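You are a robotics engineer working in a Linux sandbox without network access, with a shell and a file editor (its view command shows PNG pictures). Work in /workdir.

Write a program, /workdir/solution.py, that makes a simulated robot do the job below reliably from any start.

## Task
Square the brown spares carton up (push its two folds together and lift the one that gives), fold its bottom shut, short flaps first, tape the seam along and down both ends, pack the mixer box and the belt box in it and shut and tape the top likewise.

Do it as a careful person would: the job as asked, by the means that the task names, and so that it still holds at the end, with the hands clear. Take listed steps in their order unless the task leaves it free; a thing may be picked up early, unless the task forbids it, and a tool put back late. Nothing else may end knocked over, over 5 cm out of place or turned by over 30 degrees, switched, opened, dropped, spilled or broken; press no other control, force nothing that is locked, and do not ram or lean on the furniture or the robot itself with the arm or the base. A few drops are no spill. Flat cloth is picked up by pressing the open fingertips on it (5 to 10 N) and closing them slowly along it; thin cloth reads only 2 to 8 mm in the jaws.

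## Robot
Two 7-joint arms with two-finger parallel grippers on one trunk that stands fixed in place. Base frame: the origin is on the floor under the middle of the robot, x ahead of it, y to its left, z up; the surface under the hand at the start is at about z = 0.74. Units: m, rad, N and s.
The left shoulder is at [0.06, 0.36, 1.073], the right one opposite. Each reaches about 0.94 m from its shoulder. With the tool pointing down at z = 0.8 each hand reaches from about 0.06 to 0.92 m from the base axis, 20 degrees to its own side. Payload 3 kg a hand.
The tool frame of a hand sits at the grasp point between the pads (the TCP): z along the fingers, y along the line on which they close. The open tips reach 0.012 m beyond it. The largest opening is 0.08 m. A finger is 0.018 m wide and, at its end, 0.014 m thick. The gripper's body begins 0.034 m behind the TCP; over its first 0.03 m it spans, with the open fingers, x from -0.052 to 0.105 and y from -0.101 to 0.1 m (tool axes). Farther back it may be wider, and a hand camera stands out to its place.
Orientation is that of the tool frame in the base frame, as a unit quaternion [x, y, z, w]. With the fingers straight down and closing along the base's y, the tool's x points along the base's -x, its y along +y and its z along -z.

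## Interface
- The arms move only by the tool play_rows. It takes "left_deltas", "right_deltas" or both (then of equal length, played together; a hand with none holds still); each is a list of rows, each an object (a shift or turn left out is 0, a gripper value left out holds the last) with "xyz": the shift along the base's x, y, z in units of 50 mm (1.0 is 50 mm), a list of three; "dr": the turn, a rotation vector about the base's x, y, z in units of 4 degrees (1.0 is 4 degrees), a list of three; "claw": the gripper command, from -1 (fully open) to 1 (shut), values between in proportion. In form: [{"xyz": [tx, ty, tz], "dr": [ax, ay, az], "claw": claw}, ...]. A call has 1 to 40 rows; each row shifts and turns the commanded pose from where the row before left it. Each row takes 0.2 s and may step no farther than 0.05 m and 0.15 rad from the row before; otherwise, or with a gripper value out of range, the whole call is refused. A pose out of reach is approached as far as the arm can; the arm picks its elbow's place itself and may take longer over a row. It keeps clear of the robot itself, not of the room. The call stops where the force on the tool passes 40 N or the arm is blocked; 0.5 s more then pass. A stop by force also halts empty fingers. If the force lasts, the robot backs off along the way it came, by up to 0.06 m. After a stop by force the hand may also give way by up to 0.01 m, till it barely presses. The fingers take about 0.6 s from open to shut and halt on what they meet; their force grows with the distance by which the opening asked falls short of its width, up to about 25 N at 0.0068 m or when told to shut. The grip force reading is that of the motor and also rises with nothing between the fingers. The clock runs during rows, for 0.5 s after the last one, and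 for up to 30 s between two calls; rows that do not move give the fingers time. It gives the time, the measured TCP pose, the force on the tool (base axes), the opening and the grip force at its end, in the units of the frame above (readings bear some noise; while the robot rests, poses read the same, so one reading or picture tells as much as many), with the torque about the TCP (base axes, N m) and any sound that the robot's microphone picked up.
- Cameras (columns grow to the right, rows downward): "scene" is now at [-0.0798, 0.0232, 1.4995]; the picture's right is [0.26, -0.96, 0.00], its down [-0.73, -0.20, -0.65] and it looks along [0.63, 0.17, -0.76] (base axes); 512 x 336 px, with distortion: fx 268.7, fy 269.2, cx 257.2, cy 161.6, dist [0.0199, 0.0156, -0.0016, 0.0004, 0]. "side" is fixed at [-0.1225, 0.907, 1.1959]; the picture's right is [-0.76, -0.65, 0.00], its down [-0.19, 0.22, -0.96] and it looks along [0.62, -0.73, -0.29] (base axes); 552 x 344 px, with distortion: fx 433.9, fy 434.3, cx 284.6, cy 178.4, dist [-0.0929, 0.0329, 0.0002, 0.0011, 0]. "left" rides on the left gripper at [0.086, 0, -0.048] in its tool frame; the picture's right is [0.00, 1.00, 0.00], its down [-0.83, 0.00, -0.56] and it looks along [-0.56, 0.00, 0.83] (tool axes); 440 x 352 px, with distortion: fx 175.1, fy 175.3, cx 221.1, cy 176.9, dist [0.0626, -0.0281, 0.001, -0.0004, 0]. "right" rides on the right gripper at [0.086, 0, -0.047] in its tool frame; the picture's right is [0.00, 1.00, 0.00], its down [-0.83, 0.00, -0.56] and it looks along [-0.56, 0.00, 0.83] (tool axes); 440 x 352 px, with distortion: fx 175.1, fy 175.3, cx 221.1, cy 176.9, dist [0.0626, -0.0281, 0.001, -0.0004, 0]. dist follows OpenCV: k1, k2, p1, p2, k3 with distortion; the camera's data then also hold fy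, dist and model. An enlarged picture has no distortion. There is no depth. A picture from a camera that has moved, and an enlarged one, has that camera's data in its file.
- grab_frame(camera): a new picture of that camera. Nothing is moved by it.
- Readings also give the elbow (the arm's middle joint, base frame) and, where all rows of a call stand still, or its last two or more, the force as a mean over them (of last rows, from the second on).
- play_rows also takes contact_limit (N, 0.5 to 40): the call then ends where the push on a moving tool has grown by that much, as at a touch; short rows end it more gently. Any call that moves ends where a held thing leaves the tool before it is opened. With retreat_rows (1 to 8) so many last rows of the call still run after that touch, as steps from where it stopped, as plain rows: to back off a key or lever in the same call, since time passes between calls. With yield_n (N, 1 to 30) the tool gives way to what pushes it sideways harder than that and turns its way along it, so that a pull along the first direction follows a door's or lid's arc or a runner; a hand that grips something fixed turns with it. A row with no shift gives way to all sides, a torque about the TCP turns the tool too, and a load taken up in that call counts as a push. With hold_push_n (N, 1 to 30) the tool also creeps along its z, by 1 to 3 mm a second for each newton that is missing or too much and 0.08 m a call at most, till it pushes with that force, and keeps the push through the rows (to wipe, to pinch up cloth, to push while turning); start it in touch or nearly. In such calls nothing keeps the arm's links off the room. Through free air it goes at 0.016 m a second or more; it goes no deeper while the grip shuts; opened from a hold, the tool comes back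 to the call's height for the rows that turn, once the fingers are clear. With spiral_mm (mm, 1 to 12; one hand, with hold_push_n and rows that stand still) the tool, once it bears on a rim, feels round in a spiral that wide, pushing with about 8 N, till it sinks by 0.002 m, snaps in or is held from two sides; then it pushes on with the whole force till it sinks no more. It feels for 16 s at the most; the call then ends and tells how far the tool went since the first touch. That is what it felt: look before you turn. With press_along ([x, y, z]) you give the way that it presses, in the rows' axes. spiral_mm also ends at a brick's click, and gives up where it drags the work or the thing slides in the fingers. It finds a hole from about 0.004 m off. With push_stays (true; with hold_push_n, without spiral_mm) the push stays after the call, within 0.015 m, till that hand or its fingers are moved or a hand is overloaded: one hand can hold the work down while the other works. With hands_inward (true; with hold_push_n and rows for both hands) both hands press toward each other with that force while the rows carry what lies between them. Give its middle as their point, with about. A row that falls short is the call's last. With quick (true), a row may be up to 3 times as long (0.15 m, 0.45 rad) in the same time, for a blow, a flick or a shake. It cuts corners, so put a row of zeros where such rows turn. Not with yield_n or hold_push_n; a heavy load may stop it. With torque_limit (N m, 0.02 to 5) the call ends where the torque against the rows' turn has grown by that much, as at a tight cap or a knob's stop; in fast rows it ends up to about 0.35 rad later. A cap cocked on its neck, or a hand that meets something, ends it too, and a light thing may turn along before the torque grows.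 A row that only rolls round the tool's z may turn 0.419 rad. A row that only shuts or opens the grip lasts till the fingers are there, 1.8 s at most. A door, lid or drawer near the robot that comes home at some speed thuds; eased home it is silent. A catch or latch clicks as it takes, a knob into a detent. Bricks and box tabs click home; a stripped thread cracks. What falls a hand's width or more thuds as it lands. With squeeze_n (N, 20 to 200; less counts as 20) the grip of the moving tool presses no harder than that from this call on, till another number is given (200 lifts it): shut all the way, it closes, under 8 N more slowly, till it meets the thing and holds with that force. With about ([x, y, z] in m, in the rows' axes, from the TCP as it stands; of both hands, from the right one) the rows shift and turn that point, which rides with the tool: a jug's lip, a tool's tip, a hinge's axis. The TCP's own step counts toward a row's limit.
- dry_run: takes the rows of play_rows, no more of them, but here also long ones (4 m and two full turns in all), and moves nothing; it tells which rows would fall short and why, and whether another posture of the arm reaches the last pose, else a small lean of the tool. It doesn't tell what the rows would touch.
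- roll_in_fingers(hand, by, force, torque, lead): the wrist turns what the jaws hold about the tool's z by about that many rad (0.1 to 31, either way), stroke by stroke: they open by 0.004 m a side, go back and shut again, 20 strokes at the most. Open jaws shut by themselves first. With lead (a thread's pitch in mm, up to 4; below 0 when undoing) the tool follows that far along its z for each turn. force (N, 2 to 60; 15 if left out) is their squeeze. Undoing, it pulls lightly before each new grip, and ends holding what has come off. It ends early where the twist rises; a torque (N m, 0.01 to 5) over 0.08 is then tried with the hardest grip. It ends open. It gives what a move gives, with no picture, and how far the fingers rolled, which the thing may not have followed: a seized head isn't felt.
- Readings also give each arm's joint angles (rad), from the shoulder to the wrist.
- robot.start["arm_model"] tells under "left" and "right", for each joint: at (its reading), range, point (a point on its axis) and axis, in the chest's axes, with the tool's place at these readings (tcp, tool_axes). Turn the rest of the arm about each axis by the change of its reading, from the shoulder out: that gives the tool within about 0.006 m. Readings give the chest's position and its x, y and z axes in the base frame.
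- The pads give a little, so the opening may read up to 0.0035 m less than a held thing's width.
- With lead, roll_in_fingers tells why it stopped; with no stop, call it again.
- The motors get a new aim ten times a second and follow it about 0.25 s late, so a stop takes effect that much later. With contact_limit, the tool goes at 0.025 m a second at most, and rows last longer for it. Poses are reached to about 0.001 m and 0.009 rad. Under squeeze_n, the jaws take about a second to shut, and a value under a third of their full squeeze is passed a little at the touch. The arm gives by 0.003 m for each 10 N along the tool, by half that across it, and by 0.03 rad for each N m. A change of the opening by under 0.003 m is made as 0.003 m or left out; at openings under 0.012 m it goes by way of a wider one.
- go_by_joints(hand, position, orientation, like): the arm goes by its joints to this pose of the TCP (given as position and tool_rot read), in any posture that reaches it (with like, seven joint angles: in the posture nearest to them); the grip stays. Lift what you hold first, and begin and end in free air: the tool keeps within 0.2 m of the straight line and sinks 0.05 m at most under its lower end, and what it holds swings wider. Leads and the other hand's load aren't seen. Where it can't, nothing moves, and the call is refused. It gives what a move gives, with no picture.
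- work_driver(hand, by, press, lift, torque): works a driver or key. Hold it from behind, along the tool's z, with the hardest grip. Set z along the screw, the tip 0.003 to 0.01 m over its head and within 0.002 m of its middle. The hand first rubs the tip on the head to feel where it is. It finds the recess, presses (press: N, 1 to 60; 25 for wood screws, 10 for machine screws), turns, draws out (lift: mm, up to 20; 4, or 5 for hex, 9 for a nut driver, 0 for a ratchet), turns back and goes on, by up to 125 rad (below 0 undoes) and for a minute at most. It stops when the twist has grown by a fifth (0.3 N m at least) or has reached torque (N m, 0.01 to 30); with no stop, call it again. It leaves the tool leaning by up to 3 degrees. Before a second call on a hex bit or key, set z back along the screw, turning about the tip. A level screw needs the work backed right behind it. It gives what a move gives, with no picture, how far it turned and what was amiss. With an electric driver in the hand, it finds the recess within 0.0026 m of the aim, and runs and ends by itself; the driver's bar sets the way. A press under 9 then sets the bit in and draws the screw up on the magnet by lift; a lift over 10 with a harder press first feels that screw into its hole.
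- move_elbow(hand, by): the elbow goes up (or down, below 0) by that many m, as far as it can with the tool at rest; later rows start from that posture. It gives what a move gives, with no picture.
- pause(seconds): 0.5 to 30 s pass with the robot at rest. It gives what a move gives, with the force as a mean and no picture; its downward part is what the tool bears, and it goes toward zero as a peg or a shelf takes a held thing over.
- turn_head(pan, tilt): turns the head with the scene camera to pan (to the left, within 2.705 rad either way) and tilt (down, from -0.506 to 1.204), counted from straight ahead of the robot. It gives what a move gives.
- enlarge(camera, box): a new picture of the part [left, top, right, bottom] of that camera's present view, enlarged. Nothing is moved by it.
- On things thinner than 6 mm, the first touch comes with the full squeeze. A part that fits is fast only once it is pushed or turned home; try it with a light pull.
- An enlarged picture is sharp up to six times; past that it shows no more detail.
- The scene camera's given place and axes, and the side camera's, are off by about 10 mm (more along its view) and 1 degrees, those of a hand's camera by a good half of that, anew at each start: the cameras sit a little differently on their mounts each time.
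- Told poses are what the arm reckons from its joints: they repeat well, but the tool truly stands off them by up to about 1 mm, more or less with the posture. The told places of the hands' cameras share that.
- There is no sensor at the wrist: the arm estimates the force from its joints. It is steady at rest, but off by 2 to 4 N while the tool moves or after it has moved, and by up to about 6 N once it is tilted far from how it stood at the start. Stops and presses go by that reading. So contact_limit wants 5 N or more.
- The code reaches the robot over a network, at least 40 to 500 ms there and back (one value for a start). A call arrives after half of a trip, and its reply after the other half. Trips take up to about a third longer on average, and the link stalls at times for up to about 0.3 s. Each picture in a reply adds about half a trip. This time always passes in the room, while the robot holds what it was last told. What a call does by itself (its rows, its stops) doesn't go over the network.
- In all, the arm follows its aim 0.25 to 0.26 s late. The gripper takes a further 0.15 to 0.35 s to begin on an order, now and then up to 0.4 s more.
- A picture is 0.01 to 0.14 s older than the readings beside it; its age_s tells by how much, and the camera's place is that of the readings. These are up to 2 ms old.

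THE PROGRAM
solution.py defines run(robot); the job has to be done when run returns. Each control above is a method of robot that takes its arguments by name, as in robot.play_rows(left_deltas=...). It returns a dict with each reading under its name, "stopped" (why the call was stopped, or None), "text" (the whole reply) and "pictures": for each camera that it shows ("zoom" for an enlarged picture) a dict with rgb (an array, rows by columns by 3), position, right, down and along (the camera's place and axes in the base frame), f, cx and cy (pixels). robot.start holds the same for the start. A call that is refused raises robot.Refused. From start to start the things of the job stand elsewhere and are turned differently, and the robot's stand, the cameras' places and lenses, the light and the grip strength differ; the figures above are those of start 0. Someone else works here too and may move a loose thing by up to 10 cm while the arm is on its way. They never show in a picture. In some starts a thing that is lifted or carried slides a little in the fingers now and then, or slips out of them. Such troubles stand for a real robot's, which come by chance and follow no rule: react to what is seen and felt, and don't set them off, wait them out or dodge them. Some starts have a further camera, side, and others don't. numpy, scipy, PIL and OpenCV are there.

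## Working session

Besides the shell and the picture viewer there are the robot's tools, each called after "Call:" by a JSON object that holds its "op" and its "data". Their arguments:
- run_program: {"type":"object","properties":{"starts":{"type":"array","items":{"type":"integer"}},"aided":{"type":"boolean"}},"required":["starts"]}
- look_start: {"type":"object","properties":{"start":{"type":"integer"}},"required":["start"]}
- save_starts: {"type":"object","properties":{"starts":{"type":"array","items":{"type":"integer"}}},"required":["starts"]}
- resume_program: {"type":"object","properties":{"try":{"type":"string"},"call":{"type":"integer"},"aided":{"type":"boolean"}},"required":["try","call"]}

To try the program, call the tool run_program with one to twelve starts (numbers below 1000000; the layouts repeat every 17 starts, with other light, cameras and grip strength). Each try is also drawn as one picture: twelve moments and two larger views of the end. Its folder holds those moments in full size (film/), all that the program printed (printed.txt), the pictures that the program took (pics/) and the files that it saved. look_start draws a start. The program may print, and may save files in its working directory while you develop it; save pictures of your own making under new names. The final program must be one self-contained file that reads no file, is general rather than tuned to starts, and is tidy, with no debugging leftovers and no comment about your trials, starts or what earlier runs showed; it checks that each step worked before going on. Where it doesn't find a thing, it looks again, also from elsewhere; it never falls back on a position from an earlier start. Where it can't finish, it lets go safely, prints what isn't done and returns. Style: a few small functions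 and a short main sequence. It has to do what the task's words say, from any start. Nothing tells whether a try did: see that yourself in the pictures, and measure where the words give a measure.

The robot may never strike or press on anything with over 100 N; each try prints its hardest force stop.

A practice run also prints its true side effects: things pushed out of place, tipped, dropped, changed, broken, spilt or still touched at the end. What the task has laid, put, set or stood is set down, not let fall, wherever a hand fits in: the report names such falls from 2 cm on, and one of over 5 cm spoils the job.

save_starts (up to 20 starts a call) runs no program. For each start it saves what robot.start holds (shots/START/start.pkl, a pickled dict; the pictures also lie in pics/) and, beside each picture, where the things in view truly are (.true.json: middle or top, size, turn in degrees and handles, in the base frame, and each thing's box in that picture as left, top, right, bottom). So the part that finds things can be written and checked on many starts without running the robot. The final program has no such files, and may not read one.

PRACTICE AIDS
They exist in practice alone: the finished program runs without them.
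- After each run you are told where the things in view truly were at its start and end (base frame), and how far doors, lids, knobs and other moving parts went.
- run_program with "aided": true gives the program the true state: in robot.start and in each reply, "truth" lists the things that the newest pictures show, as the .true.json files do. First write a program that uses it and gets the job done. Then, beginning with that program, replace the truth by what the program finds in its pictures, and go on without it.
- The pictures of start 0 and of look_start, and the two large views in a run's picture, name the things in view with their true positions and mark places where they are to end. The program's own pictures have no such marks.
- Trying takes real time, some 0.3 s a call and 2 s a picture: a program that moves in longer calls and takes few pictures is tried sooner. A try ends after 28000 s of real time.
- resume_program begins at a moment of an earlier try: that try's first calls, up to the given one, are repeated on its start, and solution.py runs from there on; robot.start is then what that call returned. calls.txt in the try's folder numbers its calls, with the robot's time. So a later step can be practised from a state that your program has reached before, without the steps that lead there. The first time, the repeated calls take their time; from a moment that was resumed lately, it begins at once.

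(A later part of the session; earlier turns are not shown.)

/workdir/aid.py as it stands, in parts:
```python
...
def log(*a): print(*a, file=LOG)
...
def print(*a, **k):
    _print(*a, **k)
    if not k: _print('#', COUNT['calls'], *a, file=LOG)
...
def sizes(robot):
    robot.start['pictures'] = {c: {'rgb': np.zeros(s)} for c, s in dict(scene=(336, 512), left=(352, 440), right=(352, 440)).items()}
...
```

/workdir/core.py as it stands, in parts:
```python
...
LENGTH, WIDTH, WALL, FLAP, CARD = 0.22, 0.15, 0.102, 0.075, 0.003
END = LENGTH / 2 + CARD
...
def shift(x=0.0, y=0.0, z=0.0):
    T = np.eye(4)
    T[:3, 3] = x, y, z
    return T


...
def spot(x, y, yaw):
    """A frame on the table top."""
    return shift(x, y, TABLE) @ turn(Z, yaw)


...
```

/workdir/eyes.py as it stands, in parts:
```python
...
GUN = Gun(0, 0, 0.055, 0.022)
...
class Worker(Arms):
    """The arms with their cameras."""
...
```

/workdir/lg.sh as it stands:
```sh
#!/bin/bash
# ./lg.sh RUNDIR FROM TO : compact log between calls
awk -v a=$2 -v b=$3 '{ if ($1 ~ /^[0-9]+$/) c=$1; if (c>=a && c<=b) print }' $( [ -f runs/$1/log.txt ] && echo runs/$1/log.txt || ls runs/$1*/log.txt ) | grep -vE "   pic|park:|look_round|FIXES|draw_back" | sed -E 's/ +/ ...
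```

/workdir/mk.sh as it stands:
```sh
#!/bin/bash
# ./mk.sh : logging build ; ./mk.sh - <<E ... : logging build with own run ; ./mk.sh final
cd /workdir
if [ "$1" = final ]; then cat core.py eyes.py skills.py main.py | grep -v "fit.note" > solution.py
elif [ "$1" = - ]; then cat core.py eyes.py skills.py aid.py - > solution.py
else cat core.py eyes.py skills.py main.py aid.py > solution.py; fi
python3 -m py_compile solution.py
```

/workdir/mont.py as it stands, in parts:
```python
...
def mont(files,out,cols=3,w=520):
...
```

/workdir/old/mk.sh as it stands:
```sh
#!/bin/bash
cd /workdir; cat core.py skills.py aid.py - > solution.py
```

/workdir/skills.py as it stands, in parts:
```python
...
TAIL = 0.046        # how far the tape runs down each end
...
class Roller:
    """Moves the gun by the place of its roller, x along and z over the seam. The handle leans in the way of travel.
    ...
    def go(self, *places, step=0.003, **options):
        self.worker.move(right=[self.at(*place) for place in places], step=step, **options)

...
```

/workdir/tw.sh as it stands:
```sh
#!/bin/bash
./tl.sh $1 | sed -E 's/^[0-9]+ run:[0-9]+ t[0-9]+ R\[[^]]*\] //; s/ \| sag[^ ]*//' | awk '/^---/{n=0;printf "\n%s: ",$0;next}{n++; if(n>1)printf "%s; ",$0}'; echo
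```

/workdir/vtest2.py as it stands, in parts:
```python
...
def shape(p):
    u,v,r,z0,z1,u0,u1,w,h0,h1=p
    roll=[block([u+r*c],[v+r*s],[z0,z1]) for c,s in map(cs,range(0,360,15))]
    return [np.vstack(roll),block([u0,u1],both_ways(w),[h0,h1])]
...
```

```bash
cd /workdir && ls runs/093_start101/pics | sed -n 1,200p | grep png | tr '\n' ' '; grep -n "mark\|pic " runs/093_start101/log.txt | head -60; cat mont.py
```

```text
161_scene.png 162_zoom.png 163_zoom.png 165_zoom.png 166_zoom.png 169_zoom.png 180_zoom.png 181_zoom.png 183_zoom.png 184_zoom.png 186_zoom.png 187_zoom.png 188_zoom.png 190_zoom.png 194_zoom.png 197_zoom.png 198_zoom.png 233_zoom.png 234_zoom.png 236_zoom.png 237_zoom.png 240_zoom.png 241_zoom.png 242_zoom.png 244_zoom.png 247_zoom.png 250_zoom.png 251_zoom.png 285_zoom.png 286_zoom.png 289_zoom.png 290_zoom.png 292_zoom.png 293_zoom.png 294_zoom.png 296_zoom.png 299_zoom.png 303_zoom.png 304_zoom.png 337_zoom.png 338_zoom.png 340_zoom.png 341_zoom.png 343_zoom.png 344_zoom.png 345_zoom.png 347_zoom.png 350_zoom.png 354_zoom.png 355_zoom.png 388_zoom.png 389_zoom.png 391_zoom.png 392_zoom.png 394_zoom.png 395_zoom.png 396_zoom.png 398_zoom.png 401_zoom.png 404_zoom.png 405_zoom.png 438_zoom.png 439_zoom.png 441_zoom.png 442_zoom.png 445_zoom.png 446_zoom.png 447_zoom.png 449_zoom.png 452_zoom.png 455_zoom.png 456_zoom.png 489_zoom.png 490_zoom.png 492_zoom.png 493_zoom.png 3:3    pic scene
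4:4    pic scene
5:5    pic scene
7:7    pic left
8:8    pic right
12:11    pic scene
22:20    pic scene
23:21    pic scene
25:23    pic left
26:24    pic right
29:26    pic scene
30:27    pic scene
31:28    pic right
37:30    pic right
41:33    pic right
45:36    pic right
47:37    pic scene
80:68    pic scene
81:69    pic scene
83:71    pic left
84:72    pic right
88:      mark ['scene', 'left', 'right'] tape 1.0
89:      mark ['scene'] tape 1.0
90:      mark ['left'] tape 0.66
91:74    pic scene
92:75    pic scene
93:76    pic right
99:78    pic right
103:81    pic right
107:84    pic right
109:85    pic scene
142:116    pic scene
143:117    pic scene
145:119    pic left
146:120    pic right
149:      mark ['scene', 'left', 'right'] tape 1.0
150:      mark ['scene'] tape 1.0
151:      mark ['left'] tape 0.73
152:122    pic scene
153:123    pic scene
154:124    pic right
160:126    pic right
164:129    pic right
168:132    pic right
170:133    pic scene
203:164    pic scene
204:165    pic scene
206:167    pic left
207:168    pic right
210:      mark ['scene', 'left', 'right'] tape 1.0
211:      mark ['scene'] tape 1.0
212:      mark ['left'] tape 0.73
213:170    pic scene
214:171    pic scene
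215:172    pic right
221:174    pic right
225:177    pic right
229:180    pic right
231:181    pic scene
264:212    pic scene
import sys,cv2,numpy as np
def mont(files,out,cols=3,w=520):
    ims=[]
    for f in files:
        im=cv2.imread(f) if isinstance(f,str) else f
        s=w/im.shape[1]; im=cv2.resize(im,None,fx=s,fy=s,interpolation=cv2.INTER_CUBIC if s>1 else cv2.INTER_AREA)
        im=cv2.resize(im,(w,im.shape[0]))
        if isinstance(f,str): cv2.putText(im,f.split('/')[-1][:-4],(3,14),0,0.5,(0,255,255),1)
        ims.append(im)
    rows=[]
    for i in range(0,len(ims),cols):
        r=ims[i:i+cols]; h=max(a.shape[0] for a in r)
        r=[np.vstack([a,np.zeros((h-a.shape[0],w,3),np.uint8)]) for a in r]+[np.zeros((h,w,3),np.uint8)]*(cols-len(r))
        rows.append(np.hstack(r))
    cv2.imwrite(out,np.vstack(rows))
if __name__=='__main__':
    mont(sys.argv[3:],'/workdir/pics/m.png',int(sys.argv[1]),int(sys.argv[2]))
```

```bash
cd /workdir && P=runs/093_start101/pics; python3 mont.py 2 700 $P/234_zoom.png $P/236_zoom.png $P/490_zoom.png $P/492_zoom.png; grep -n "mark" runs/093_start101/log.txt
```

```text
88:      mark ['scene', 'left', 'right'] tape 1.0
89:      mark ['scene'] tape 1.0
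90:      mark ['left'] tape 0.66
149:      mark ['scene', 'left', 'right'] tape 1.0
150:      mark ['scene'] tape 1.0
151:      mark ['left'] tape 0.73
210:      mark ['scene', 'left', 'right'] tape 1.0
211:      mark ['scene'] tape 1.0
212:      mark ['left'] tape 0.73
271:      mark ['scene', 'left', 'right'] tape 1.0
272:      mark ['scene'] tape 1.0
273:      mark ['left'] tape 1.0
332:      mark ['scene', 'left', 'right'] tape 1.0
333:      mark ['scene'] tape 1.0
334:      mark ['left'] tape 1.0
393:      mark ['scene', 'left', 'right'] tape 1.0
394:      mark ['scene'] tape 1.0
395:      mark ['left'] tape 1.0
```

View /workdir/pics/m.png

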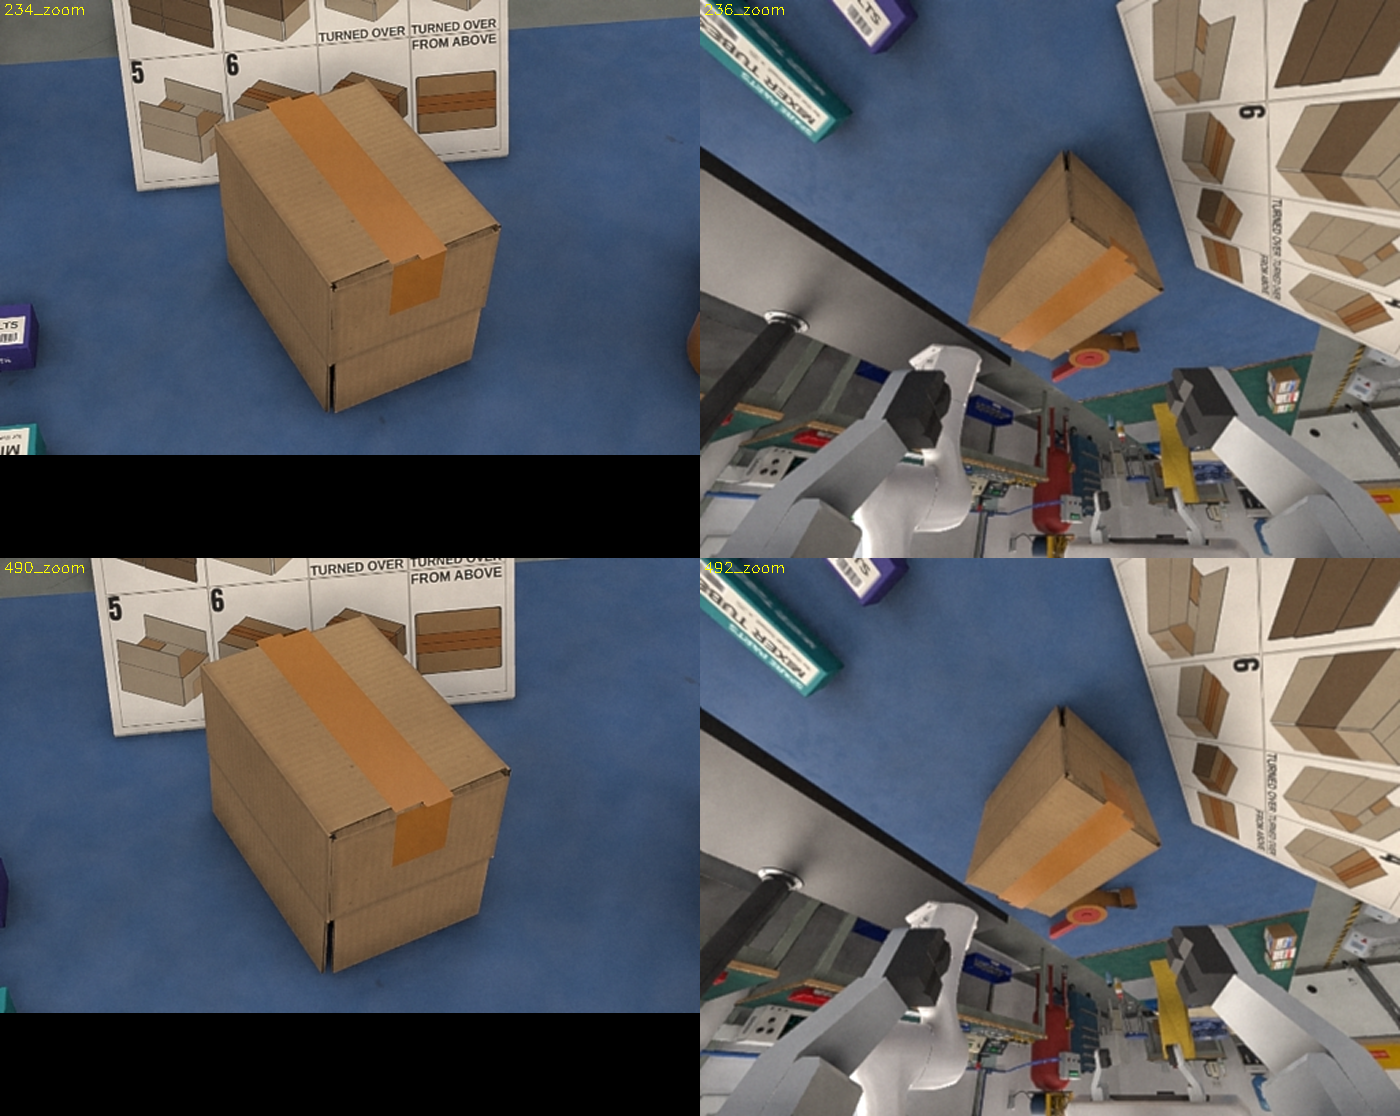

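```bash
cd /workdir && P=runs/093_start101/pics; python3 - <<'E'
import cv2,numpy as np
from mont import mont
ims=[]
for n in (236,289,340,391,441,492):
    im=cv2.imread(f'runs/093_start101/pics/{n}_zoom.png'); h,w=im.shape[:2]
    c=im[int(h*.25):int(h*.58),int(w*.45):int(w*.72)].astype(np.float32)
    ims.append(np.clip(c*1.7,0,255).astype(np.uint8))
mont(ims,'pics/m.png',3,460)
E
```

```text
(no output)
```

View /workdir/pics/m.png

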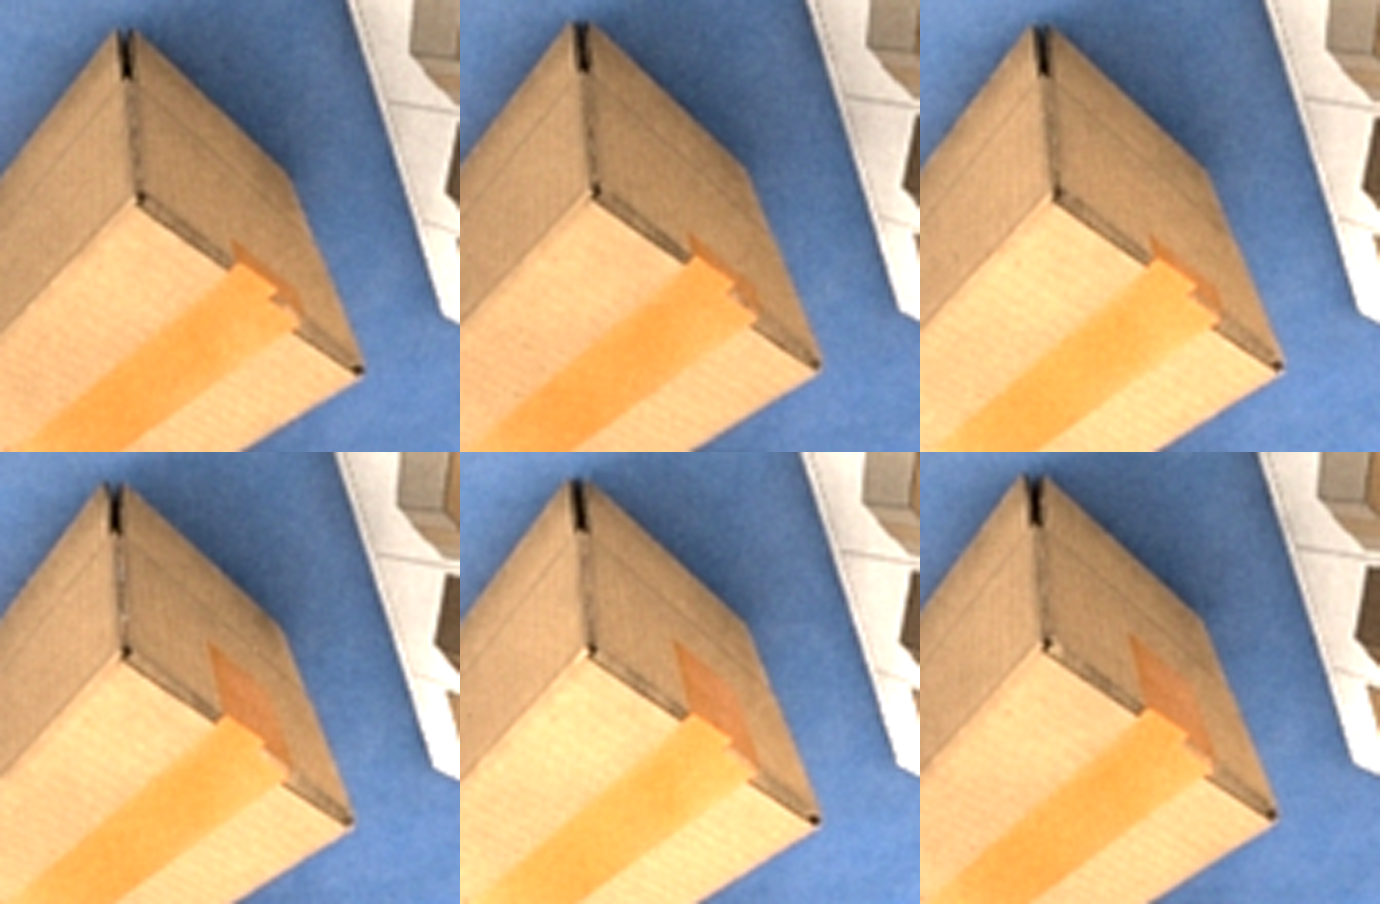

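```bash
cd /workdir && grep -n "roll:\|handle slope\|mark" runs/093_start101/log.txt | cut -c1-170; cat tapetest.txt tt.sh tp.sh
```

```text
42:      handle slope -0.1 depth -11.9 grip 21
46:      handle slope -0.8 depth -12.1 grip 21
52:41 roll:861  t369 R[ 0.719 -0.046  1.051] F[-1  0 -6] g22.0  | GUN h[56  0 -1] sag-0.4 tw0.1 Bb=90 fbf=90 lbf=90 lw=87 rbf=90 [0.579, -0.183, 0.866] y21 t90  
53:42 roll:863  t370 R[ 0.697 -0.054  1.099] F[-1  1 -4] g23.2 rip | GUN h[54 -4 -2] sag-0.7 tw4.1 Bb=90 fbf=90 lbf=90 lw=87 rbf=90 [0.579, -0.183, 0.866] y21 t90  
63:52 roll:861  t401 R[ 0.286 -0.212  1.003] F[ 0  1 -3] g22.2  | GUN h[53  2 -2] sag-0.7 tw-2.1 Bb=90 fbf=90 lbf=90 lw=87 rbf=90 [0.579, -0.184, 0.866] y21 t90  
64:53 roll:863  t403 R[ 0.299 -0.207  0.971] F[ 0  0 -6] g24.1 rip | GUN h[52  7 -1] sag-0.8 tw-7.1 Bb=90 fbf=90 lbf=90 lw=87 rbf=90 [0.58, -0.184, 0.866] y21 t90  
88:      mark ['scene', 'left', 'right'] tape 1.0
89:      mark ['scene'] tape 1.0
90:      mark ['left'] tape 0.66
104:      handle slope -0.3 depth -12.0 grip 21
108:      handle slope -0.7 depth -12.0 grip 21
114:89 roll:861  t484 R[ 0.718 -0.048  1.05 ] F[-1  0 -6] g22.0  | GUN h[56  0 -2] sag-0.3 tw-0.5 Bb=90 fbf=90 ftf=1 lbf=90 lw=87 rbf=90 [0.58, -0.185, 0.866] y21 t90  
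115:90 roll:863  t486 R[ 0.697 -0.056  1.098] F[ 0  0 -4] g23.4 rip | GUN h[54 -4 -1] sag-0.4 tw4.3 Bb=90 fbf=90 ftf=1 lbf=90 lw=87 rbf=90 [0.58, -0.185, 0.866] y21 t90  
125:100 roll:861  t516 R[ 0.286 -0.214  1.004] F[-2  0 -4] g22.2  | GUN h[53  1 -1] sag-1.1 tw-0.9 Bb=90 fbf=90 ftf=2 lbf=90 lw=87 rbf=90 [0.58, -0.185, 0.866] y21 t90  
126:101 roll:863  t518 R[ 0.298 -0.21   0.972] F[ 0  1 -4] g23.9 rip | GUN h[52  6  0] sag-1.4 tw-6.5 Bb=90 fbf=90 ftf=1 lbf=90 lw=87 rbf=90 [0.581, -0.185, 0.866] y21 t9
149:      mark ['scene', 'left', 'right'] tape 1.0
150:      mark ['scene'] tape 1.0
151:      mark ['left'] tape 0.73
165:      handle slope -0.4 depth -12.8 grip 21
169:      handle slope -0.4 depth -12.3 grip 21
175:137 roll:861  t599 R[ 0.721 -0.046  1.051] F[ 1  0 -5] g22.0  | GUN h[56  1 -2] sag-0.3 tw-0.3 Bb=90 fbf=90 ftf=2 lbf=90 lw=87 rbf=90 [0.581, -0.185, 0.866] y21 t90  
176:138 roll:863  t600 R[ 0.7   -0.054  1.098] F[ 1  0 -4] g23.2 rip | GUN h[54 -4 -2] sag-0.1 tw3.9 Bb=90 fbf=90 ftf=2 lbf=90 lw=87 rbf=90 [0.581, -0.185, 0.866] y21 t90
186:148 roll:861  t631 R[ 0.289 -0.217  1.003] F[ 0 -1 -5] g22.4  | GUN h[53  1 -2] sag-0.2 tw-1.6 Bb=90 fbf=90 ftf=2 lbf=90 lw=87 rbf=90 [0.581, -0.185, 0.866] y21 t90  
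187:149 roll:863  t633 R[ 0.302 -0.213  0.972] F[ 0  1 -5] g24.3 rip | GUN h[52  7 -2] sag-0.4 tw-7.6 Bb=90 fbf=90 ftf=2 lbf=90 lw=87 rbf=90 [0.581, -0.185, 0.866] y21 t9
210:      mark ['scene', 'left', 'right'] tape 1.0
211:      mark ['scene'] tape 1.0
212:      mark ['left'] tape 0.73
226:      handle slope -0.3 depth -12.1 grip 21
230:      handle slope -0.7 depth -12.2 grip 22
236:185 roll:861  t713 R[ 0.721 -0.045  1.051] F[-1  0 -5] g22.0  | GUN h[55  0 -1] sag-0.9 tw0.0 Bb=90 fbf=90 ftf=2 lbf=90 lw=87 rbf=90 [0.582, -0.186, 0.866] y21 t90  
237:186 roll:863  t715 R[ 0.7   -0.054  1.099] F[ 0 -1 -4] g23.2 rip | GUN h[54 -3 -1] sag-0.9 tw3.0 Bb=90 fbf=90 ftf=2 lbf=90 lw=87 rbf=90 [0.582, -0.186, 0.866] y21 t90
247:196 roll:861  t746 R[ 0.288 -0.216  1.003] F[ 1  0 -5] g22.2  | GUN h[53  1 -1] sag-0.8 tw-1.4 Bb=90 fbf=90 ftf=2 lbf=90 lw=87 rbf=90 [0.582, -0.186, 0.866] y21 t90  
248:197 roll:863  t747 R[ 0.301 -0.211  0.972] F[-1  1 -6] g24.3 rip | GUN h[52  7 -1] sag-0.9 tw-7.2 Bb=90 fbf=90 ftf=1 lbf=90 lw=87 rbf=90 [0.582, -0.186, 0.866] y22 t9
271:      mark ['scene', 'left', 'right'] tape 1.0
272:      mark ['scene'] tape 1.0
273:      mark ['left'] tape 1.0
287:      handle slope -0.2 depth -12.2 grip 21
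291:      handle slope -0.8 depth -12.1 grip 21
297:233 roll:861  t828 R[ 0.721 -0.047  1.05 ] F[-2  0 -4] g22.0  | GUN h[57  0 -1] sag-0.8 tw-0.5 Bb=90 fbf=90 ftf=2 lbf=90 lw=87 rbf=90 [0.582, -0.186, 0.866] y22 t90  
298:234 roll:863  t830 R[ 0.7   -0.055  1.099] F[ 0  1 -4] g23.2 rip | GUN h[54 -4 -1] sag-1.2 tw3.6 Bb=90 fbf=90 ftf=2 lbf=90 lw=87 rbf=90 [0.582, -0.186, 0.866] y22 t90
308:244 roll:861  t861 R[ 0.289 -0.219  1.003] F[ 0  0 -5] g22.2  | GUN h[54  1 -1] sag-0.9 tw-1.3 Bb=90 fbf=90 ftf=2 lbf=90 lw=87 rbf=90 [0.582, -0.186, 0.866] y22 t90  
309:245 roll:863  t862 R[ 0.301 -0.214  0.972] F[ 0  0 -6] g23.9 rip | GUN h[53  6  0] sag-1.2 tw-6.4 Bb=90 fbf=90 ftf=2 lbf=90 lw=87 rbf=90 [0.583, -0.186, 0.866] y22 t9
332:      mark ['scene', 'left', 'right'] tape 1.0
333:      mark ['scene'] tape 1.0
334:      mark ['left'] tape 1.0
348:      handle slope -0.1 depth -12.2 grip 21
352:      handle slope -0.7 depth -12.2 grip 22
358:281 roll:861  t943 R[ 0.719 -0.047  1.051] F[-2  0 -5] g22.0  | GUN h[56  0 -2] sag-0.2 tw-0.4 Bb=90 fbf=90 ftf=2 lbf=90 lw=87 rbf=90 [0.583, -0.187, 0.866] y22 t90  
359:282 roll:863  t945 R[ 0.698 -0.056  1.098] F[ 1  0 -7] g23.4 rip | GUN h[53 -4 -1] sag-0.7 tw4.2 Bb=90 fbf=90 ftf=2 lbf=90 lw=87 rbf=90 [0.583, -0.187, 0.866] y22 t90
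369:292 roll:861  t976 R[ 0.288 -0.219  1.004] F[ 0  0 -6] g22.0  | GUN h[53  1 -1] sag-0.5 tw-1.2 Bb=90 Bt=-1 fbf=90 ftf=2 lbf=90 lw=87 rbf=90 [0.583, -0.187, 0.866] y22
370:293 roll:863  t977 R[ 0.301 -0.213  0.971] F[ 0  1 -5] g23.9 rip | GUN h[52  5 -1] sag-1.1 tw-5.7 Bb=90 Bt=-1 fbf=90 ftf=2 lbf=90 lw=87 rbf=90 [0.584, -0.187, 0.866] 
393:      mark ['scene', 'left', 'right'] tape 1.0
394:      mark ['scene'] tape 1.0
395:      mark ['left'] tape 1.0
def run(robot):
    sizes(robot); w = Worker(robot)
    w.fixes.update({c: np.array(v) for c, v in FIX.items()}); w.places.update({k: spot(*v) for k, v in PLACES.items()})
    w.park(); step = steps()[STEP]
    carton = w.find_carton(steps()[STEP - 1].result)
    for i in range(N):
        try: step.action(w, carton); print('taped')
        except Trouble as t: print('Trouble:', t); w.let_go()
        carton = w.find_carton(step.result, carton.thing)
        [showing(carton, *m[:-1]) for m in step.marks]
#!/bin/bash
# ./tt.sh RUNDIR TEMPLATE 'EXTRA' : build a test with that run's fixes and places
L=runs/$1/log.txt
(echo "FIX=$(grep FIXES $L | tail -1 | sed 's/.*FIXES //')"; echo "PLACES=$(grep PLACES $L | head -1 | sed 's/.*PLACES //')"; echo "$3"; cat $2) | ./mk.sh -
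#!/bin/bash
# ./tp.sh RUNDIR FROM TO : taping calls only
./lg.sh $1 $2 $3 300 | grep -E "^[0-9]+ (roll|run_tape|feel_top|cut|leave)|^#" | sed -E 's/ (Bb|Bt|fbf|ftf|lbf|ltf)=.*//; s/GUN //; s/ t[0-9]+//'
```

```bash
cd /workdir && cat walltest.txt; ls runs | tail -14; for r in 089 090; do echo == $r; cat runs/${r}_*/printed.txt | cut -c1-200 | head -60; done
```

```text
def run(robot):
    sizes(robot); w = Worker(robot)
    if not 0.019 < w.now['right_finger_gap'] < 0.025: print('NO GUN'); return
    lid = spot(*LID) @ shift(z=RIM + CARD)
    for lean, d0, d1, step in TRIALS:
        r = Roller(w, lid); log('---', lean, d0, d1, step)
        far = lambda z, d: (END + r.RADIUS - d, z, lean)
        try:
            r.go((END + 0.027, 0.02, lean), far(-TAIL, -0.007), step=0.02)
            r.go(far(-TAIL, d0), far(-0.006, d1), far(-0.004, 0.012), step=step)
            r.go((END - 0.003, 0.007, -4), (END - 0.001, 0.016, -5), (END - 0.012, 0.016, -5), (END - 0.018, 0.011, -5), r.top(END - 0.022), r.top(END - 0.03))
            r.go((END - 0.035, 0.12, 0), (END + 0.027, 0.1, 0), step=0.03)
        except Trouble as t: print(t); break
085_start92
085_start96
085_start99
086_start101
086_start96
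087_start101
088_start101
089_start101
090_start101
091_start101
091_start69
091_start96
092_start96
093_start101
== 089
== 090
```

```bash
cd /workdir && for r in 087 088 089 090; do echo == $r; grep -E "^---|^[0-9]+ run" runs/${r}_start101/log.txt | sed -E 's/ (Bb|Bt|fbf|ftf|lbf|ltf)=.*//; s/GUN //; s/ t[0-9]+//; s/run:[0-9]+ //; s/R\[[^]]*\]//' | cut -c1-90 | awk '/^---/{printf "\n%s :",$0; next}{printf " |%s", $0}' | sed -E 's/h\[[^]]*\]//g; s/ +/ /g; s/F\[[^]]*\]//g; s/sag-?[0-9.]+//g' | cut -c1-220 | head -24; done; head -5 runs/090_start101/calls.txt | cut -c1-200
```

```text
== 087

--- -0.05 0.008 0.016 0.008 : |1  g22.0 |  tw-0.1 |2  g22.6 |  tw2.6 |3  g22.0 |  tw0.0 |4  g22.0 |  tw0.4 |5  g22.0 |  tw-0.1
--- 0 0.008 0.02 0.008 : |6  g22.0 |  tw-0.1 |7  g23.4 rip |  tw3.8 |8  g22.0 snap, rip |  tw-0.1 |9  g22.4 rip |  tw-1.9 |10  g22.0 snap |  tw0.0
--- 0.05 0.008 0.02 0.004 : |11  g22.0 |  tw-0.2 |12  g23.2 |  tw4.2 |13  g22.0 |  tw-0.1 |14  g23.0 |  tw-3.7 |15  g22.0 |  tw-0.0 |16  g22.0 |  tw0.0 |17  g22.0 |  tw-0.1 |19 L[0.67 0.063 0.985]  g65.0 |  tw-0.1
== 088

--- -3 0.012 0.017 0.004 : |1  g22.0 |  tw-0.1 |2  g22.4 |  tw1.6 |3  g22.6 |  tw2.6 |4  g23.0 rip |  tw3.3 |5  g22.0 snap |  tw0.2
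--- 4 0.012 0.017 0.004 : |6  g22.0 |  tw0.0 |7  g22.4 rip |  tw1.8 |8  g22.6 |  tw2.2 |9  g23.0 |  tw3.0 |10  g22.0 snap |  tw0.1
--- 9 0.012 0.017 0.004 : |11  g22.0 |  tw-0.5 |12  g22.4 |  tw1.6 |13  g22.6 |  tw1.7 |14  g23.0 rip |  tw3.2 |15  g22.0 snap |  tw-0.4
--- 13 0.012 0.017 0.004 : |16  g22.0 |  tw-0.5 |17  g22.2 |  tw1.5 |18  g22.4 rip |  tw1.7 |19  g22.6 rip |  tw2.3 |20  g22.0 snap |  tw-0.3
--- 17 0.012 0.017 0.004 : |21  g22.0 |  tw-0.4 |22  g22.6 |  tw2.1 |23  g22.6 |  tw2.3 |24  g22.6 rip |  tw2.7 |25  g22.0 snap |  tw0.0
--- -12 0.012 0.017 0.004 : |26  g22.0 |  tw-0.4 |27  g22.6 |  tw2.8 |28  g23.0 |  tw3.4 |29  g23.2 |  tw3.9 |30  g22.0 |  tw-0.4
--- -3 0.025 0.035 0.005 : |31  g22.0 |  tw0.2 |32  g23.9 |  tw6.1 |33  g24.3 rip |  tw7.5 |34  g24.9 rip |  tw8.5 |35  g22.0 snap |  tw0.1
--- 4 0.025 0.035 0.005 : |36  g22.0 |  tw-0.2 |37  g23.6 |  tw5.2 |38  g23.9 rip |  tw6.8 |39  g24.5 rip |  tw7.8 |40  g22.0 snap |  tw0.1
== 089

--- -6 -3 0.011 0.015 0.004 : |1  g22.0 |  tw0.4 |2  g22.6 rip |  tw2.2 |3  g22.6 |  tw2.7 |4  g23.0 |  tw3.1 |5  g22.0 snap |  tw0.2
--- -4 -3 0.011 0.015 0.004 : |6  g22.0 |  tw-0.0 |7  g22.4 |  tw1.8 |8  g22.6 |  tw2.7 |9  g22.8 |  tw3.2 |10  g22.0 |  tw-0.5
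--- -2.5 -3 0.011 0.015 0.004 : |11  g22.0 |  tw0.2 |12  g22.4 |  tw2.2 |13  g22.6 |  tw2.3 |14  g23.0 |  tw2.8 |15  g22.0 |  tw0.3
--- -1 -3 0.011 0.015 0.004 : |16  g22.0 |  tw0.3 |17  g22.4 |  tw1.5 |18  g22.6 |  tw2.2 |19  g23.0 |  tw3.1 |20  g22.0 |  tw-0.1
--- 1 -3 0.011 0.015 0.004 : |21  g22.0 |  tw-0.3 |22  g22.6 |  tw2.5 |23  g22.8 |  tw2.7 |24  g23.0 |  tw3.3 |25  g22.0 |  tw-0.0
--- 2.5 -3 0.011 0.015 0.004 : |26  g22.0 |  tw0.3 |27  g22.6 |  tw2.5 |28  g22.8 |  tw2.8 |29  g23.0 |  tw3.3 |30  g22.0 |  tw0.2
--- 4.5 -3 0.011 0.015 0.004 : |31  g22.0 |  tw-0.1 |32  g22.6 |  tw2.4 |33  g22.8 |  tw3.1 |34  g23.0 |  tw3.2 |35  g22.0 |  tw-0.6
== 090

--- -3 0.007 0.03 0.016 : |1  g22.0 |  tw-0.1 |2  g23.0 rip |  tw3.3 |3  g22.0 rip, rip |  tw-0.4 |4  g22.0 snap |  tw0.3
--- -3 0.007 0.024 0.016 : |5  g22.0 |  tw-0.2 |6  g23.0 rip |  tw2.7 |7  g23.0 rip |  tw-3.4 |8  g22.0 snap |  tw0.0
--- -3 0.007 0.02 0.022 : |9  g22.0 |  tw-0.1 |10  g22.8 rip |  tw2.7 |11  g23.6 rip, rip |  tw-5.7 |12  g22.0 snap |  tw0.1
--- 8 0.007 0.03 0.016 : |13  g22.0 |  tw-0.2 |14  g22.6 rip |  tw2.2 |15  g25.5 rip, rip |  tw10.2 |16  g22.0 rip, snap |  tw-0.2
--- 8 0.007 0.024 0.016 : |17  g22.0 |  tw-0.2 |18  g22.4 rip |  tw2.2 |19  g25.5 rip |  tw10.7 |20  g22.0 snap |  tw-0.5
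--- 8 0.007 0.02 0.022 : |21  g22.0 |  tw-0.3 |22  g22.4 |  tw1.7 |23  g25.3 rip, rip |  tw10.1 |24  g22.0 rip, snap |  tw-0.5
--- 8 0.007 0.03 0.008 : |25  g22.0 |  tw0.3 |26  g22.2 rip |  tw0.8 |27  g25.3 rip |  tw9.9 |28  g22.0 snap |  tw-0.3
--- -3 0.007 0.03 0.008 : |29  g22.0 |  tw-0.4 |30  g22.8 |  tw3.2 |31  g25.3 rip |  tw9.8 |32  g22.0 snap |  tw-0.5
1 2.2 s play_rows
2 3.2 s go_by_joints
3 4.3 s go_by_joints
4 5.5 s turn_head
5 5.7 s grab_frame
```

```bash
cd /workdir && ./lg.sh 086_start101 128 162 200 | cut -c1-200 | grep -v "pic " | tail -26; grep -m1 -n "LID" -r runs/090_start101/*.py old/*/solution.py 2>/dev/null | head; ls runs/090_start101
```

```text
130 shunt:726 t296 L[.4 -.015 .913] F[0 1 0] g80.0 R[.595 -.207 .912] F[-1 0 0] g80.0 | Bb=53 fbf=53 lbf=90 lw=89 rbf=90 [.483, -.186, .866] y-10 t90 
131 shunt:727 t298 L[.415 -.037 .913] F[-2 3 0] g80.0 R[.579 -.185 .912] F[3 0 -2] g80.0 | Bb=53 fbf=53 lbf=90 lw=87 rbf=90 [.482, -.186, .867] y-9 t90 
132 shunt:728 t302 L[.446 -.09 .913] F[-1 1 -1] g80.0 R[.663 -.131 .911] F[-1 0 -1] g80.0 | Bb=53 fbf=53 lbf=90 lw=87 rbf=90 [.58, -.183, .867] y22 t90 
133 shunt:729 t304 L[.425 -.081 .913] F[2 1 -1] g80.0 R[.684 -.14 .911] F[-2 2 -1] g80.0 | Bb=53 fbf=53 lbf=90 lw=87 rbf=90 [.58, -.183, .866] y22 t90 
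134 shunt:730 t305 L[.424 -.081 1.013] F[2 0 -1] g80.0 R[.684 -.141 1.012] F[-1 0 0] g80.0 | Bb=53 fbf=53 lbf=90 lw=87 rbf=90 [.58, -.183, .866] y22 t90 
 fit carton slr OK [.555 -.11 ] 21.7 [3 88 88 66 58] (430, .85, .0, 55804, .4) err(1.5 .4 -.3)
 fit tape gun0 sr OK [.325 -.554] 21.4 [] (270, .97, .0, 8780, .33) err(-1.4 2.2 -.6)
 fit tape gun-180 sr NO [.332 -.561] 48.8 [] (112, .45, .029, 6093, .14) err(2.8 -7.5 26.8)
 fit tape gun-90 sr OK [.322 -.551] 41.7 [] (194, .83, .054, 5976, .23) err(-2.6 5.8 19.7)
 fit tape gun90 sr NO [.331 -.56 ] 31.6 [] (168, .76, .116, 955, .21) err(1.7 -5.6 9.6)
147 pick:569 t328 R[.376 -.534 .84 ] F[-2 0 0] g80.0 | Bb=53 fbf=53 lbf=90 lw=87 [.58, -.183, .866] y22 t90 
 fit tape gun0 r OK [.329 -.554] 22.3 [] (237, .96, .001, 10851, .6) err(1.6 -.1 .3)
149 pick:571 t332 R[.379 -.533 .767] F[-1 1 1] g80.0 | Bb=53 fbf=53 lbf=90 lw=87 [.58, -.183, .866] y22 t90 
150 grip:156 t334 R[.379 -.533 .767] F[0 1 1] g22.0 | GUN h[56 0 -2] sag-.0 tw-.2 Bb=53 fbf=53 lbf=90 lw=87 [.58, -.183, .866] y22 t90 
 handle slope -.2 depth -12.6 grip 21
152 tape_seam:977 t342 R[.536 -.374 1.157] F[0 1 -5] g22.0 | GUN h[56 0 -1] sag-.4 tw-.4 Bb=53 fbf=53 lbf=90 lw=87 [.58, -.183, .866] y22 t90 
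153 tape_seam:978 t347 R[.633 -.078 1.198] F[-1 2 -7] g22.0 | GUN h[56 0 -2] sag-.1 tw.2 Bb=53 fbf=53 lbf=90 lw=87 [.58, -.183, .866] y22 t90 
 handle slope -.6 depth -12.7 grip 20
 fit carton s OK [.555 -.11 ] 21.2 [2 88 88 65 62] (221, .99, .0, 37609, .42) err(1.2 -.5 -.8)
156 run_tape:908 t349 R[.716 -.046 1.119] F[0 0 -6] g22.0 | GUN h[56 0 -2] sag.0 tw-.5 Bb=53 fbf=53 lbf=90 lw=87 rbf=90 [.58, -.183, .866] y22 t90 
157 run_tape:909 t352 L[.496 -.133 .988] F[0 0 0] g65.0 | GUN h[56 -1 -2] sag-.2 tw.2 Bb=53 fbf=53 lbf=90 lw=87 rbf=90 [.58, -.183, .866] y22 t90 
158 run_tape:910 t355 L[.497 -.134 .933] F[2 2 15] g63.5 | GUN h[56 0 -2] sag-.2 tw.1 Bb=90 fbf=89 lbf=90 lw=87 rbf=90 [.58, -.183, .866] y22 t90 
159 roll:860 t357 R[.716 -.046 1.05 ] F[-1 1 -6] g22.0 | GUN h[56 0 -2] sag-.0 tw-.1 Bb=90 fbf=90 lbf=90 lw=87 rbf=90 [.58, -.183, .866] y22 t90 
160 roll:862 t359 R[.702 -.052 1.061] F[3 1 -7] g22.4 | GUN h[55 -2 -1] sag-.5 tw1.9 Bb=90 fbf=90 lbf=90 lw=87 rbf=90 [.579, -.183, .867] y22 t90 
161 roll:866 t360 R[.716 -.045 1.06 ] F[-2 0 -6] g22.0 | GUN h[55 0 -2] sag-.6 tw-.3 Bb=90 fbf=90 lbf=90 lw=87 rbf=90 [.58, -.183, .866] y22 t90 
162 roll:860 t361 R[.717 -.045 1.05 ] F[0 0 -6] g22.0 | GUN h[55 0 -1] sag-.8 tw.2 Bb=90 fbf=90 lbf=90 lw=87 rbf=90 [.58, -.183, .866] y22 t90 
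runs/090_start101/solution.py:1126:LID=(.555,-.11,21.2); RIM=.176; TRIALS=[(-3,.007,.03,.016),(-3,.007,.024,.016),(-3,.007,.02,.022),(8,.007,.03,.016),(8,.007,.024,.016),(8,.007,.02,.022),(8,.007,.03,.008),(-3,.007,.03,.008)]
calls.txt
film
film.png
log.txt
printed.txt
solution.py
```

```bash
cd /workdir
cat > walltest2.txt <<'E'
def run(robot):
    sizes(robot); w = Worker(robot)
    if not 0.019 < w.now['right_finger_gap'] < 0.025: print('NO GUN'); return
    lid = spot(*LID) @ shift(z=RIM + CARD)
    for k in range(REPEAT):
      for lean, d0, d1, step in TRIALS:
        r = Roller(w, lid)
        far = lambda z, d: (END + r.RADIUS - d, z, lean)
        try:
            r.go(far(-TAIL, -0.007), step=0.03)
            w.sounds = ''
            r.go(far(-TAIL, d0), far(-0.030, d1), far(-0.030, 0.008), step=step)
            log('---', lean, d0, d1, step, 'rip' in w.sounds, w.now['right_finger_gap'])
            if 'rip' in w.sounds: r.go(far(-0.03, -0.017), (END + 0.027, 0.12, 0), step=0.04)
            else: r.go(far(-0.03, -0.007), step=0.03)
        except Trouble as t: print(t); return
E
(echo "LID=(.555,-.11,21.2); RIM=.176; REPEAT=5; TRIALS=[(-3,.0084,.015,.018),(-3,.014,.024,.022),(-3,.02,.03,.028),(-3,.008,.024,.025),(-3,.014,.02,.022),(-3,.02,.02,.028),(8,.014,.024,.022),(8,.008,.02,.022)]"; cat walltest2.txt) | ./mk.sh -
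```

```text
(no output)
```

Call:
{"op": "resume_program", "data": {"try": "086_start101", "call": 159, "aided": true}}

```text
start 101: the program ran to its end; ended at 485 s after 120 calls; force stops 0; side effects: sc carton back bottom is still touched; sc carton front bottom is still touched; sc gun is still touched; picture: runs/094_start101/film.png
truly, at the start (base frame, m): brown spares carton middle [0.428, -0.118, 0.742], turned -111.0 degrees; mixer box middle [0.328, 0.16, 0.759], turned -162.0 degrees; brown spares carton inside top [0.387, -0.102, 0.818], turned -111.0 degrees; belt box middle [0.546, 0.086, 0.757], turned -157.0 degrees; brown spares carton back top flap middle [0.458, -0.29, 0.751], turned to 0.0 degrees (shut 90.0, open 0.0); invoice binder middle [0.84, 0.33, 0.865], turned -90.0 degrees; brown spares carton back wall middle [0.375, -0.258, 0.751], turned to 178.0 degrees (shut 90.0, open 0.0); brown spares carton front top flap middle [0.511, -0.149, 0.742], turned to 0.0 degrees (shut 90.0, open 0.0); brown spares carton left top flap middle [0.52, -0.115, 0.748], turned to 0.0 degrees (shut 90.0, open 0.0); red tape gun middle [0.408, -0.504, 0.769], turned 22.0 degrees; brown spares carton left wall middle [0.441, -0.085, 0.748], turned to 2.0 degrees (shut 90.0, open 0.0); leaflet middle [0.844, -0.114, 0.873], turned -89.0 degrees; brown spares carton left bottom flap middle [0.361, -0.055, 0.748], turned to 0.0 degrees (shut 90.0, open 0.0); brown spares carton back bottom flap middle [0.292, -0.227, 0.751], turned to 0.0 degrees (shut 90.0, open 0.0); brown spares carton front bottom flap middle [0.345, -0.086, 0.742], turned to 0.0 degrees (shut 90.0, open 0.0)
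truly, at the end (base frame, m): brown spares carton middle [0.579, -0.183, 0.866], turned 22.0 degrees; mixer box middle [0.399, 0.241, 0.759], turned 90.0 degrees; brown spares carton inside top [0.551, -0.112, 0.911], turned 22.0 degrees; belt box middle [0.539, 0.241, 0.757], turned -90.0 degrees; brown spares carton left bottom flap middle [0.486, -0.139, 0.913], turned to 90.2 degrees (shut 90.0, open 0.0); brown spares carton front bottom flap middle [0.565, -0.148, 0.917], turned to 90.0 degrees (shut 90.0, open 0.0); brown spares carton back bottom flap middle [0.542, -0.073, 0.917], turned to 90.3 degrees (shut 90.0, open 0.0); brown spares carton left wall middle [0.45, -0.152, 0.866], turned to 87.4 degrees (shut 90.0, open 0.0); brown spares carton back wall middle [0.528, -0.038, 0.866], turned to 92.6 degrees (shut 90.0, open 0.0); red tape gun middle [0.716, -0.054, 0.975], turned 5.0 degrees; brown spares carton right bottom flap middle [0.621, -0.082, 0.913], turned to 90.1 degrees (shut 90.0, open 0.0); brown spares carton left top flap middle [0.45, -0.152, 0.781], turned to 0.2 degrees (shut 90.0, open 0.0); brown spares carton front top flap middle [0.579, -0.183, 0.778], turned to 0.6 degrees (shut 90.0, open 0.0); brown spares carton back top flap middle [0.528, -0.038, 0.778], turned to 0.3 degrees (shut 90.0, open 0.0); brown spares carton right wall middle [0.657, -0.069, 0.866], turned to 87.4 degrees (shut 90.0, open 0.0); brown spares carton right top flap middle [0.657, -0.069, 0.782], turned to 0.5 degrees (shut 90.0, open 0.0)
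truly, parts that move: brown spares carton back top flap turns from 90 (shut) to 0 (open) degrees: 0 at the start, 0 to 0.6 on the way, 0.3 at the end; brown spares carton back wall turns from 90 (shut) to 0 (open) degrees: 178 at the start, 45 to 178 on the way, 92.6 at the end; brown spares carton front top flap turns from 90 (shut) to 0 (open) degrees: 0 at the start, 0 to 1 on the way, 0.6 at the end; brown spares carton left top flap turns from 90 (shut) to 0 (open) degrees: 0 at the start, 0 to 0.3 on the way, 0.2 at the end; brown spares carton left wall turns from 90 (shut) to 0 (open) degrees: 2 at the start, 2 to 135 on the way, 87.4 at the end; brown spares carton left bottom flap turns from 90 (shut) to 0 (open) degrees: 0 at the start, 0 to 152.3 on the way, 90.2 at the end; brown spares carton back bottom flap turns from 90 (shut) to 0 (open) degrees: 0 at the start, -2.3 to 90.3 on the way, 90.3 at the end; brown spares carton front bottom flap turns from 90 (shut) to 0 (open) degrees: 0 at the start, 0 to 90.3 on the way, 90 at the end
```

```bash
cd /workdir && grep -E "^---" runs/094_start101/log.txt | awk '{k=$2" "$3" "$4" "$5; r[k]=r[k]" "substr($6,1,1)} END{for(k in r) print k, r[k]}' | sort; grep -E "^[0-9]+ run" runs/094_start101/log.txt | sed -E 's/ (Bb|Bt|fbf|ftf|lbf|ltf)=.*//; s/GUN //' | sed -n '1,12p;112,120p' | cut -c1-120
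```

```text
-3 0.008 0.024 0.025  T F F F F
-3 0.0084 0.015 0.018  T F F F F
-3 0.014 0.02 0.022  F F F F F
-3 0.014 0.024 0.022  T F F F F
-3 0.02 0.02 0.028  F F F F F
-3 0.02 0.03 0.028  T F F F F
8 0.008 0.02 0.022  F F F F F
8 0.014 0.024 0.022  T F F F F
1 run:1141  t357 R[ 0.718 -0.046  1.051] F[-2  1 -5] g22.0  | h[56  0 -2] sag0.1 tw0.1
2 run:1143  t359 R[ 0.704 -0.052  1.068] F[ 0  0 -5] g22.4 rip | h[55 -2 -2] sag-0.0 tw1.5
3 run:1145  t360 R[ 0.718 -0.047  1.219] F[-2  2 -6] g22.0 snap | h[55  0 -1] sag-0.4 tw-0.4
4 run:1141  t362 R[ 0.718 -0.047  1.052] F[-2  0 -4] g22.0  | h[55  0 -2] sag-0.7 tw-0.3
5 run:1143  t364 R[ 0.704 -0.052  1.067] F[ 1  1 -7] g22.4 rip | h[54 -1 -2] sag-0.4 tw1.6
6 run:1145  t365 R[ 0.719 -0.046  1.218] F[ 0  2 -5] g22.0 snap | h[52  0 -2] sag-0.7 tw0.0
7 run:1141  t367 R[ 0.718 -0.047  1.051] F[ 0  0 -4] g22.0  | h[53  0 -1] sag-0.5 tw0.2
8 run:1143  t368 R[ 0.704 -0.052  1.068] F[-1  1 -3] g22.4 rip | h[50 -1 -1] sag-0.5 tw1.8
9 run:1145  t370 R[ 0.718 -0.046  1.219] F[-1  0 -5] g22.0 snap | h[50  0 -1] sag-0.9 tw0.2
10 run:1141  t372 R[ 0.718 -0.046  1.051] F[-1  0 -4] g22.0  | h[50  0 -2] sag-0.3 tw-0.1
11 run:1143  t373 R[ 0.704 -0.052  1.067] F[-2  0 -5] g22.4 rip | h[49 -2 -2] sag-0.5 tw2.0
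12 run:1145  t375 R[ 0.719 -0.046  1.218] F[ 1  1 -5] g22.0 snap | h[48  0 -2] sag-0.7 tw0.1
112 run:1141  t477 R[ 0.719 -0.048  1.051] F[-1  2 -5] g22.0  | h[-4 -1 -1] sag-1.6 tw0.4
113 run:1143  t478 R[ 0.704 -0.054  1.067] F[-2  2 -5] g22.6  | h[-5  0 -1] sag-2.1 tw2.4
114 run:1146  t479 R[ 0.718 -0.048  1.067] F[-2  1 -5] g22.0  | h[-7  0 -1] sag-1.7 tw0.3
115 run:1141  t480 R[ 0.685 -0.06   1.056] F[-1 -1 -6] g22.0  | h[-6  0 -1] sag-1.9 tw0.1
116 run:1143  t481 R[ 0.671 -0.066  1.073] F[-2  0 -6] g22.0  | h[-7  0 -1] sag-1.7 tw-0.1
117 run:1146  t482 R[ 0.685 -0.061  1.071] F[-1 -1 -7] g22.0  | h[-7  0  0] sag-2.6 tw0.2
118 run:1141  t483 R[ 0.686 -0.061  1.056] F[ 0  0 -6] g22.0  | h[-7  0 -1] sag-2.3 tw-0.2
119 run:1143  t484 R[ 0.671 -0.067  1.072] F[-1  0 -6] g22.0  | h[-7  0 -1] sag-2.3 tw-0.2
120 run:1146  t485 R[ 0.686 -0.061  1.072] F[-1 -1 -6] g22.0  | h[-7  0  0] sag-2.3 tw-0.3
```

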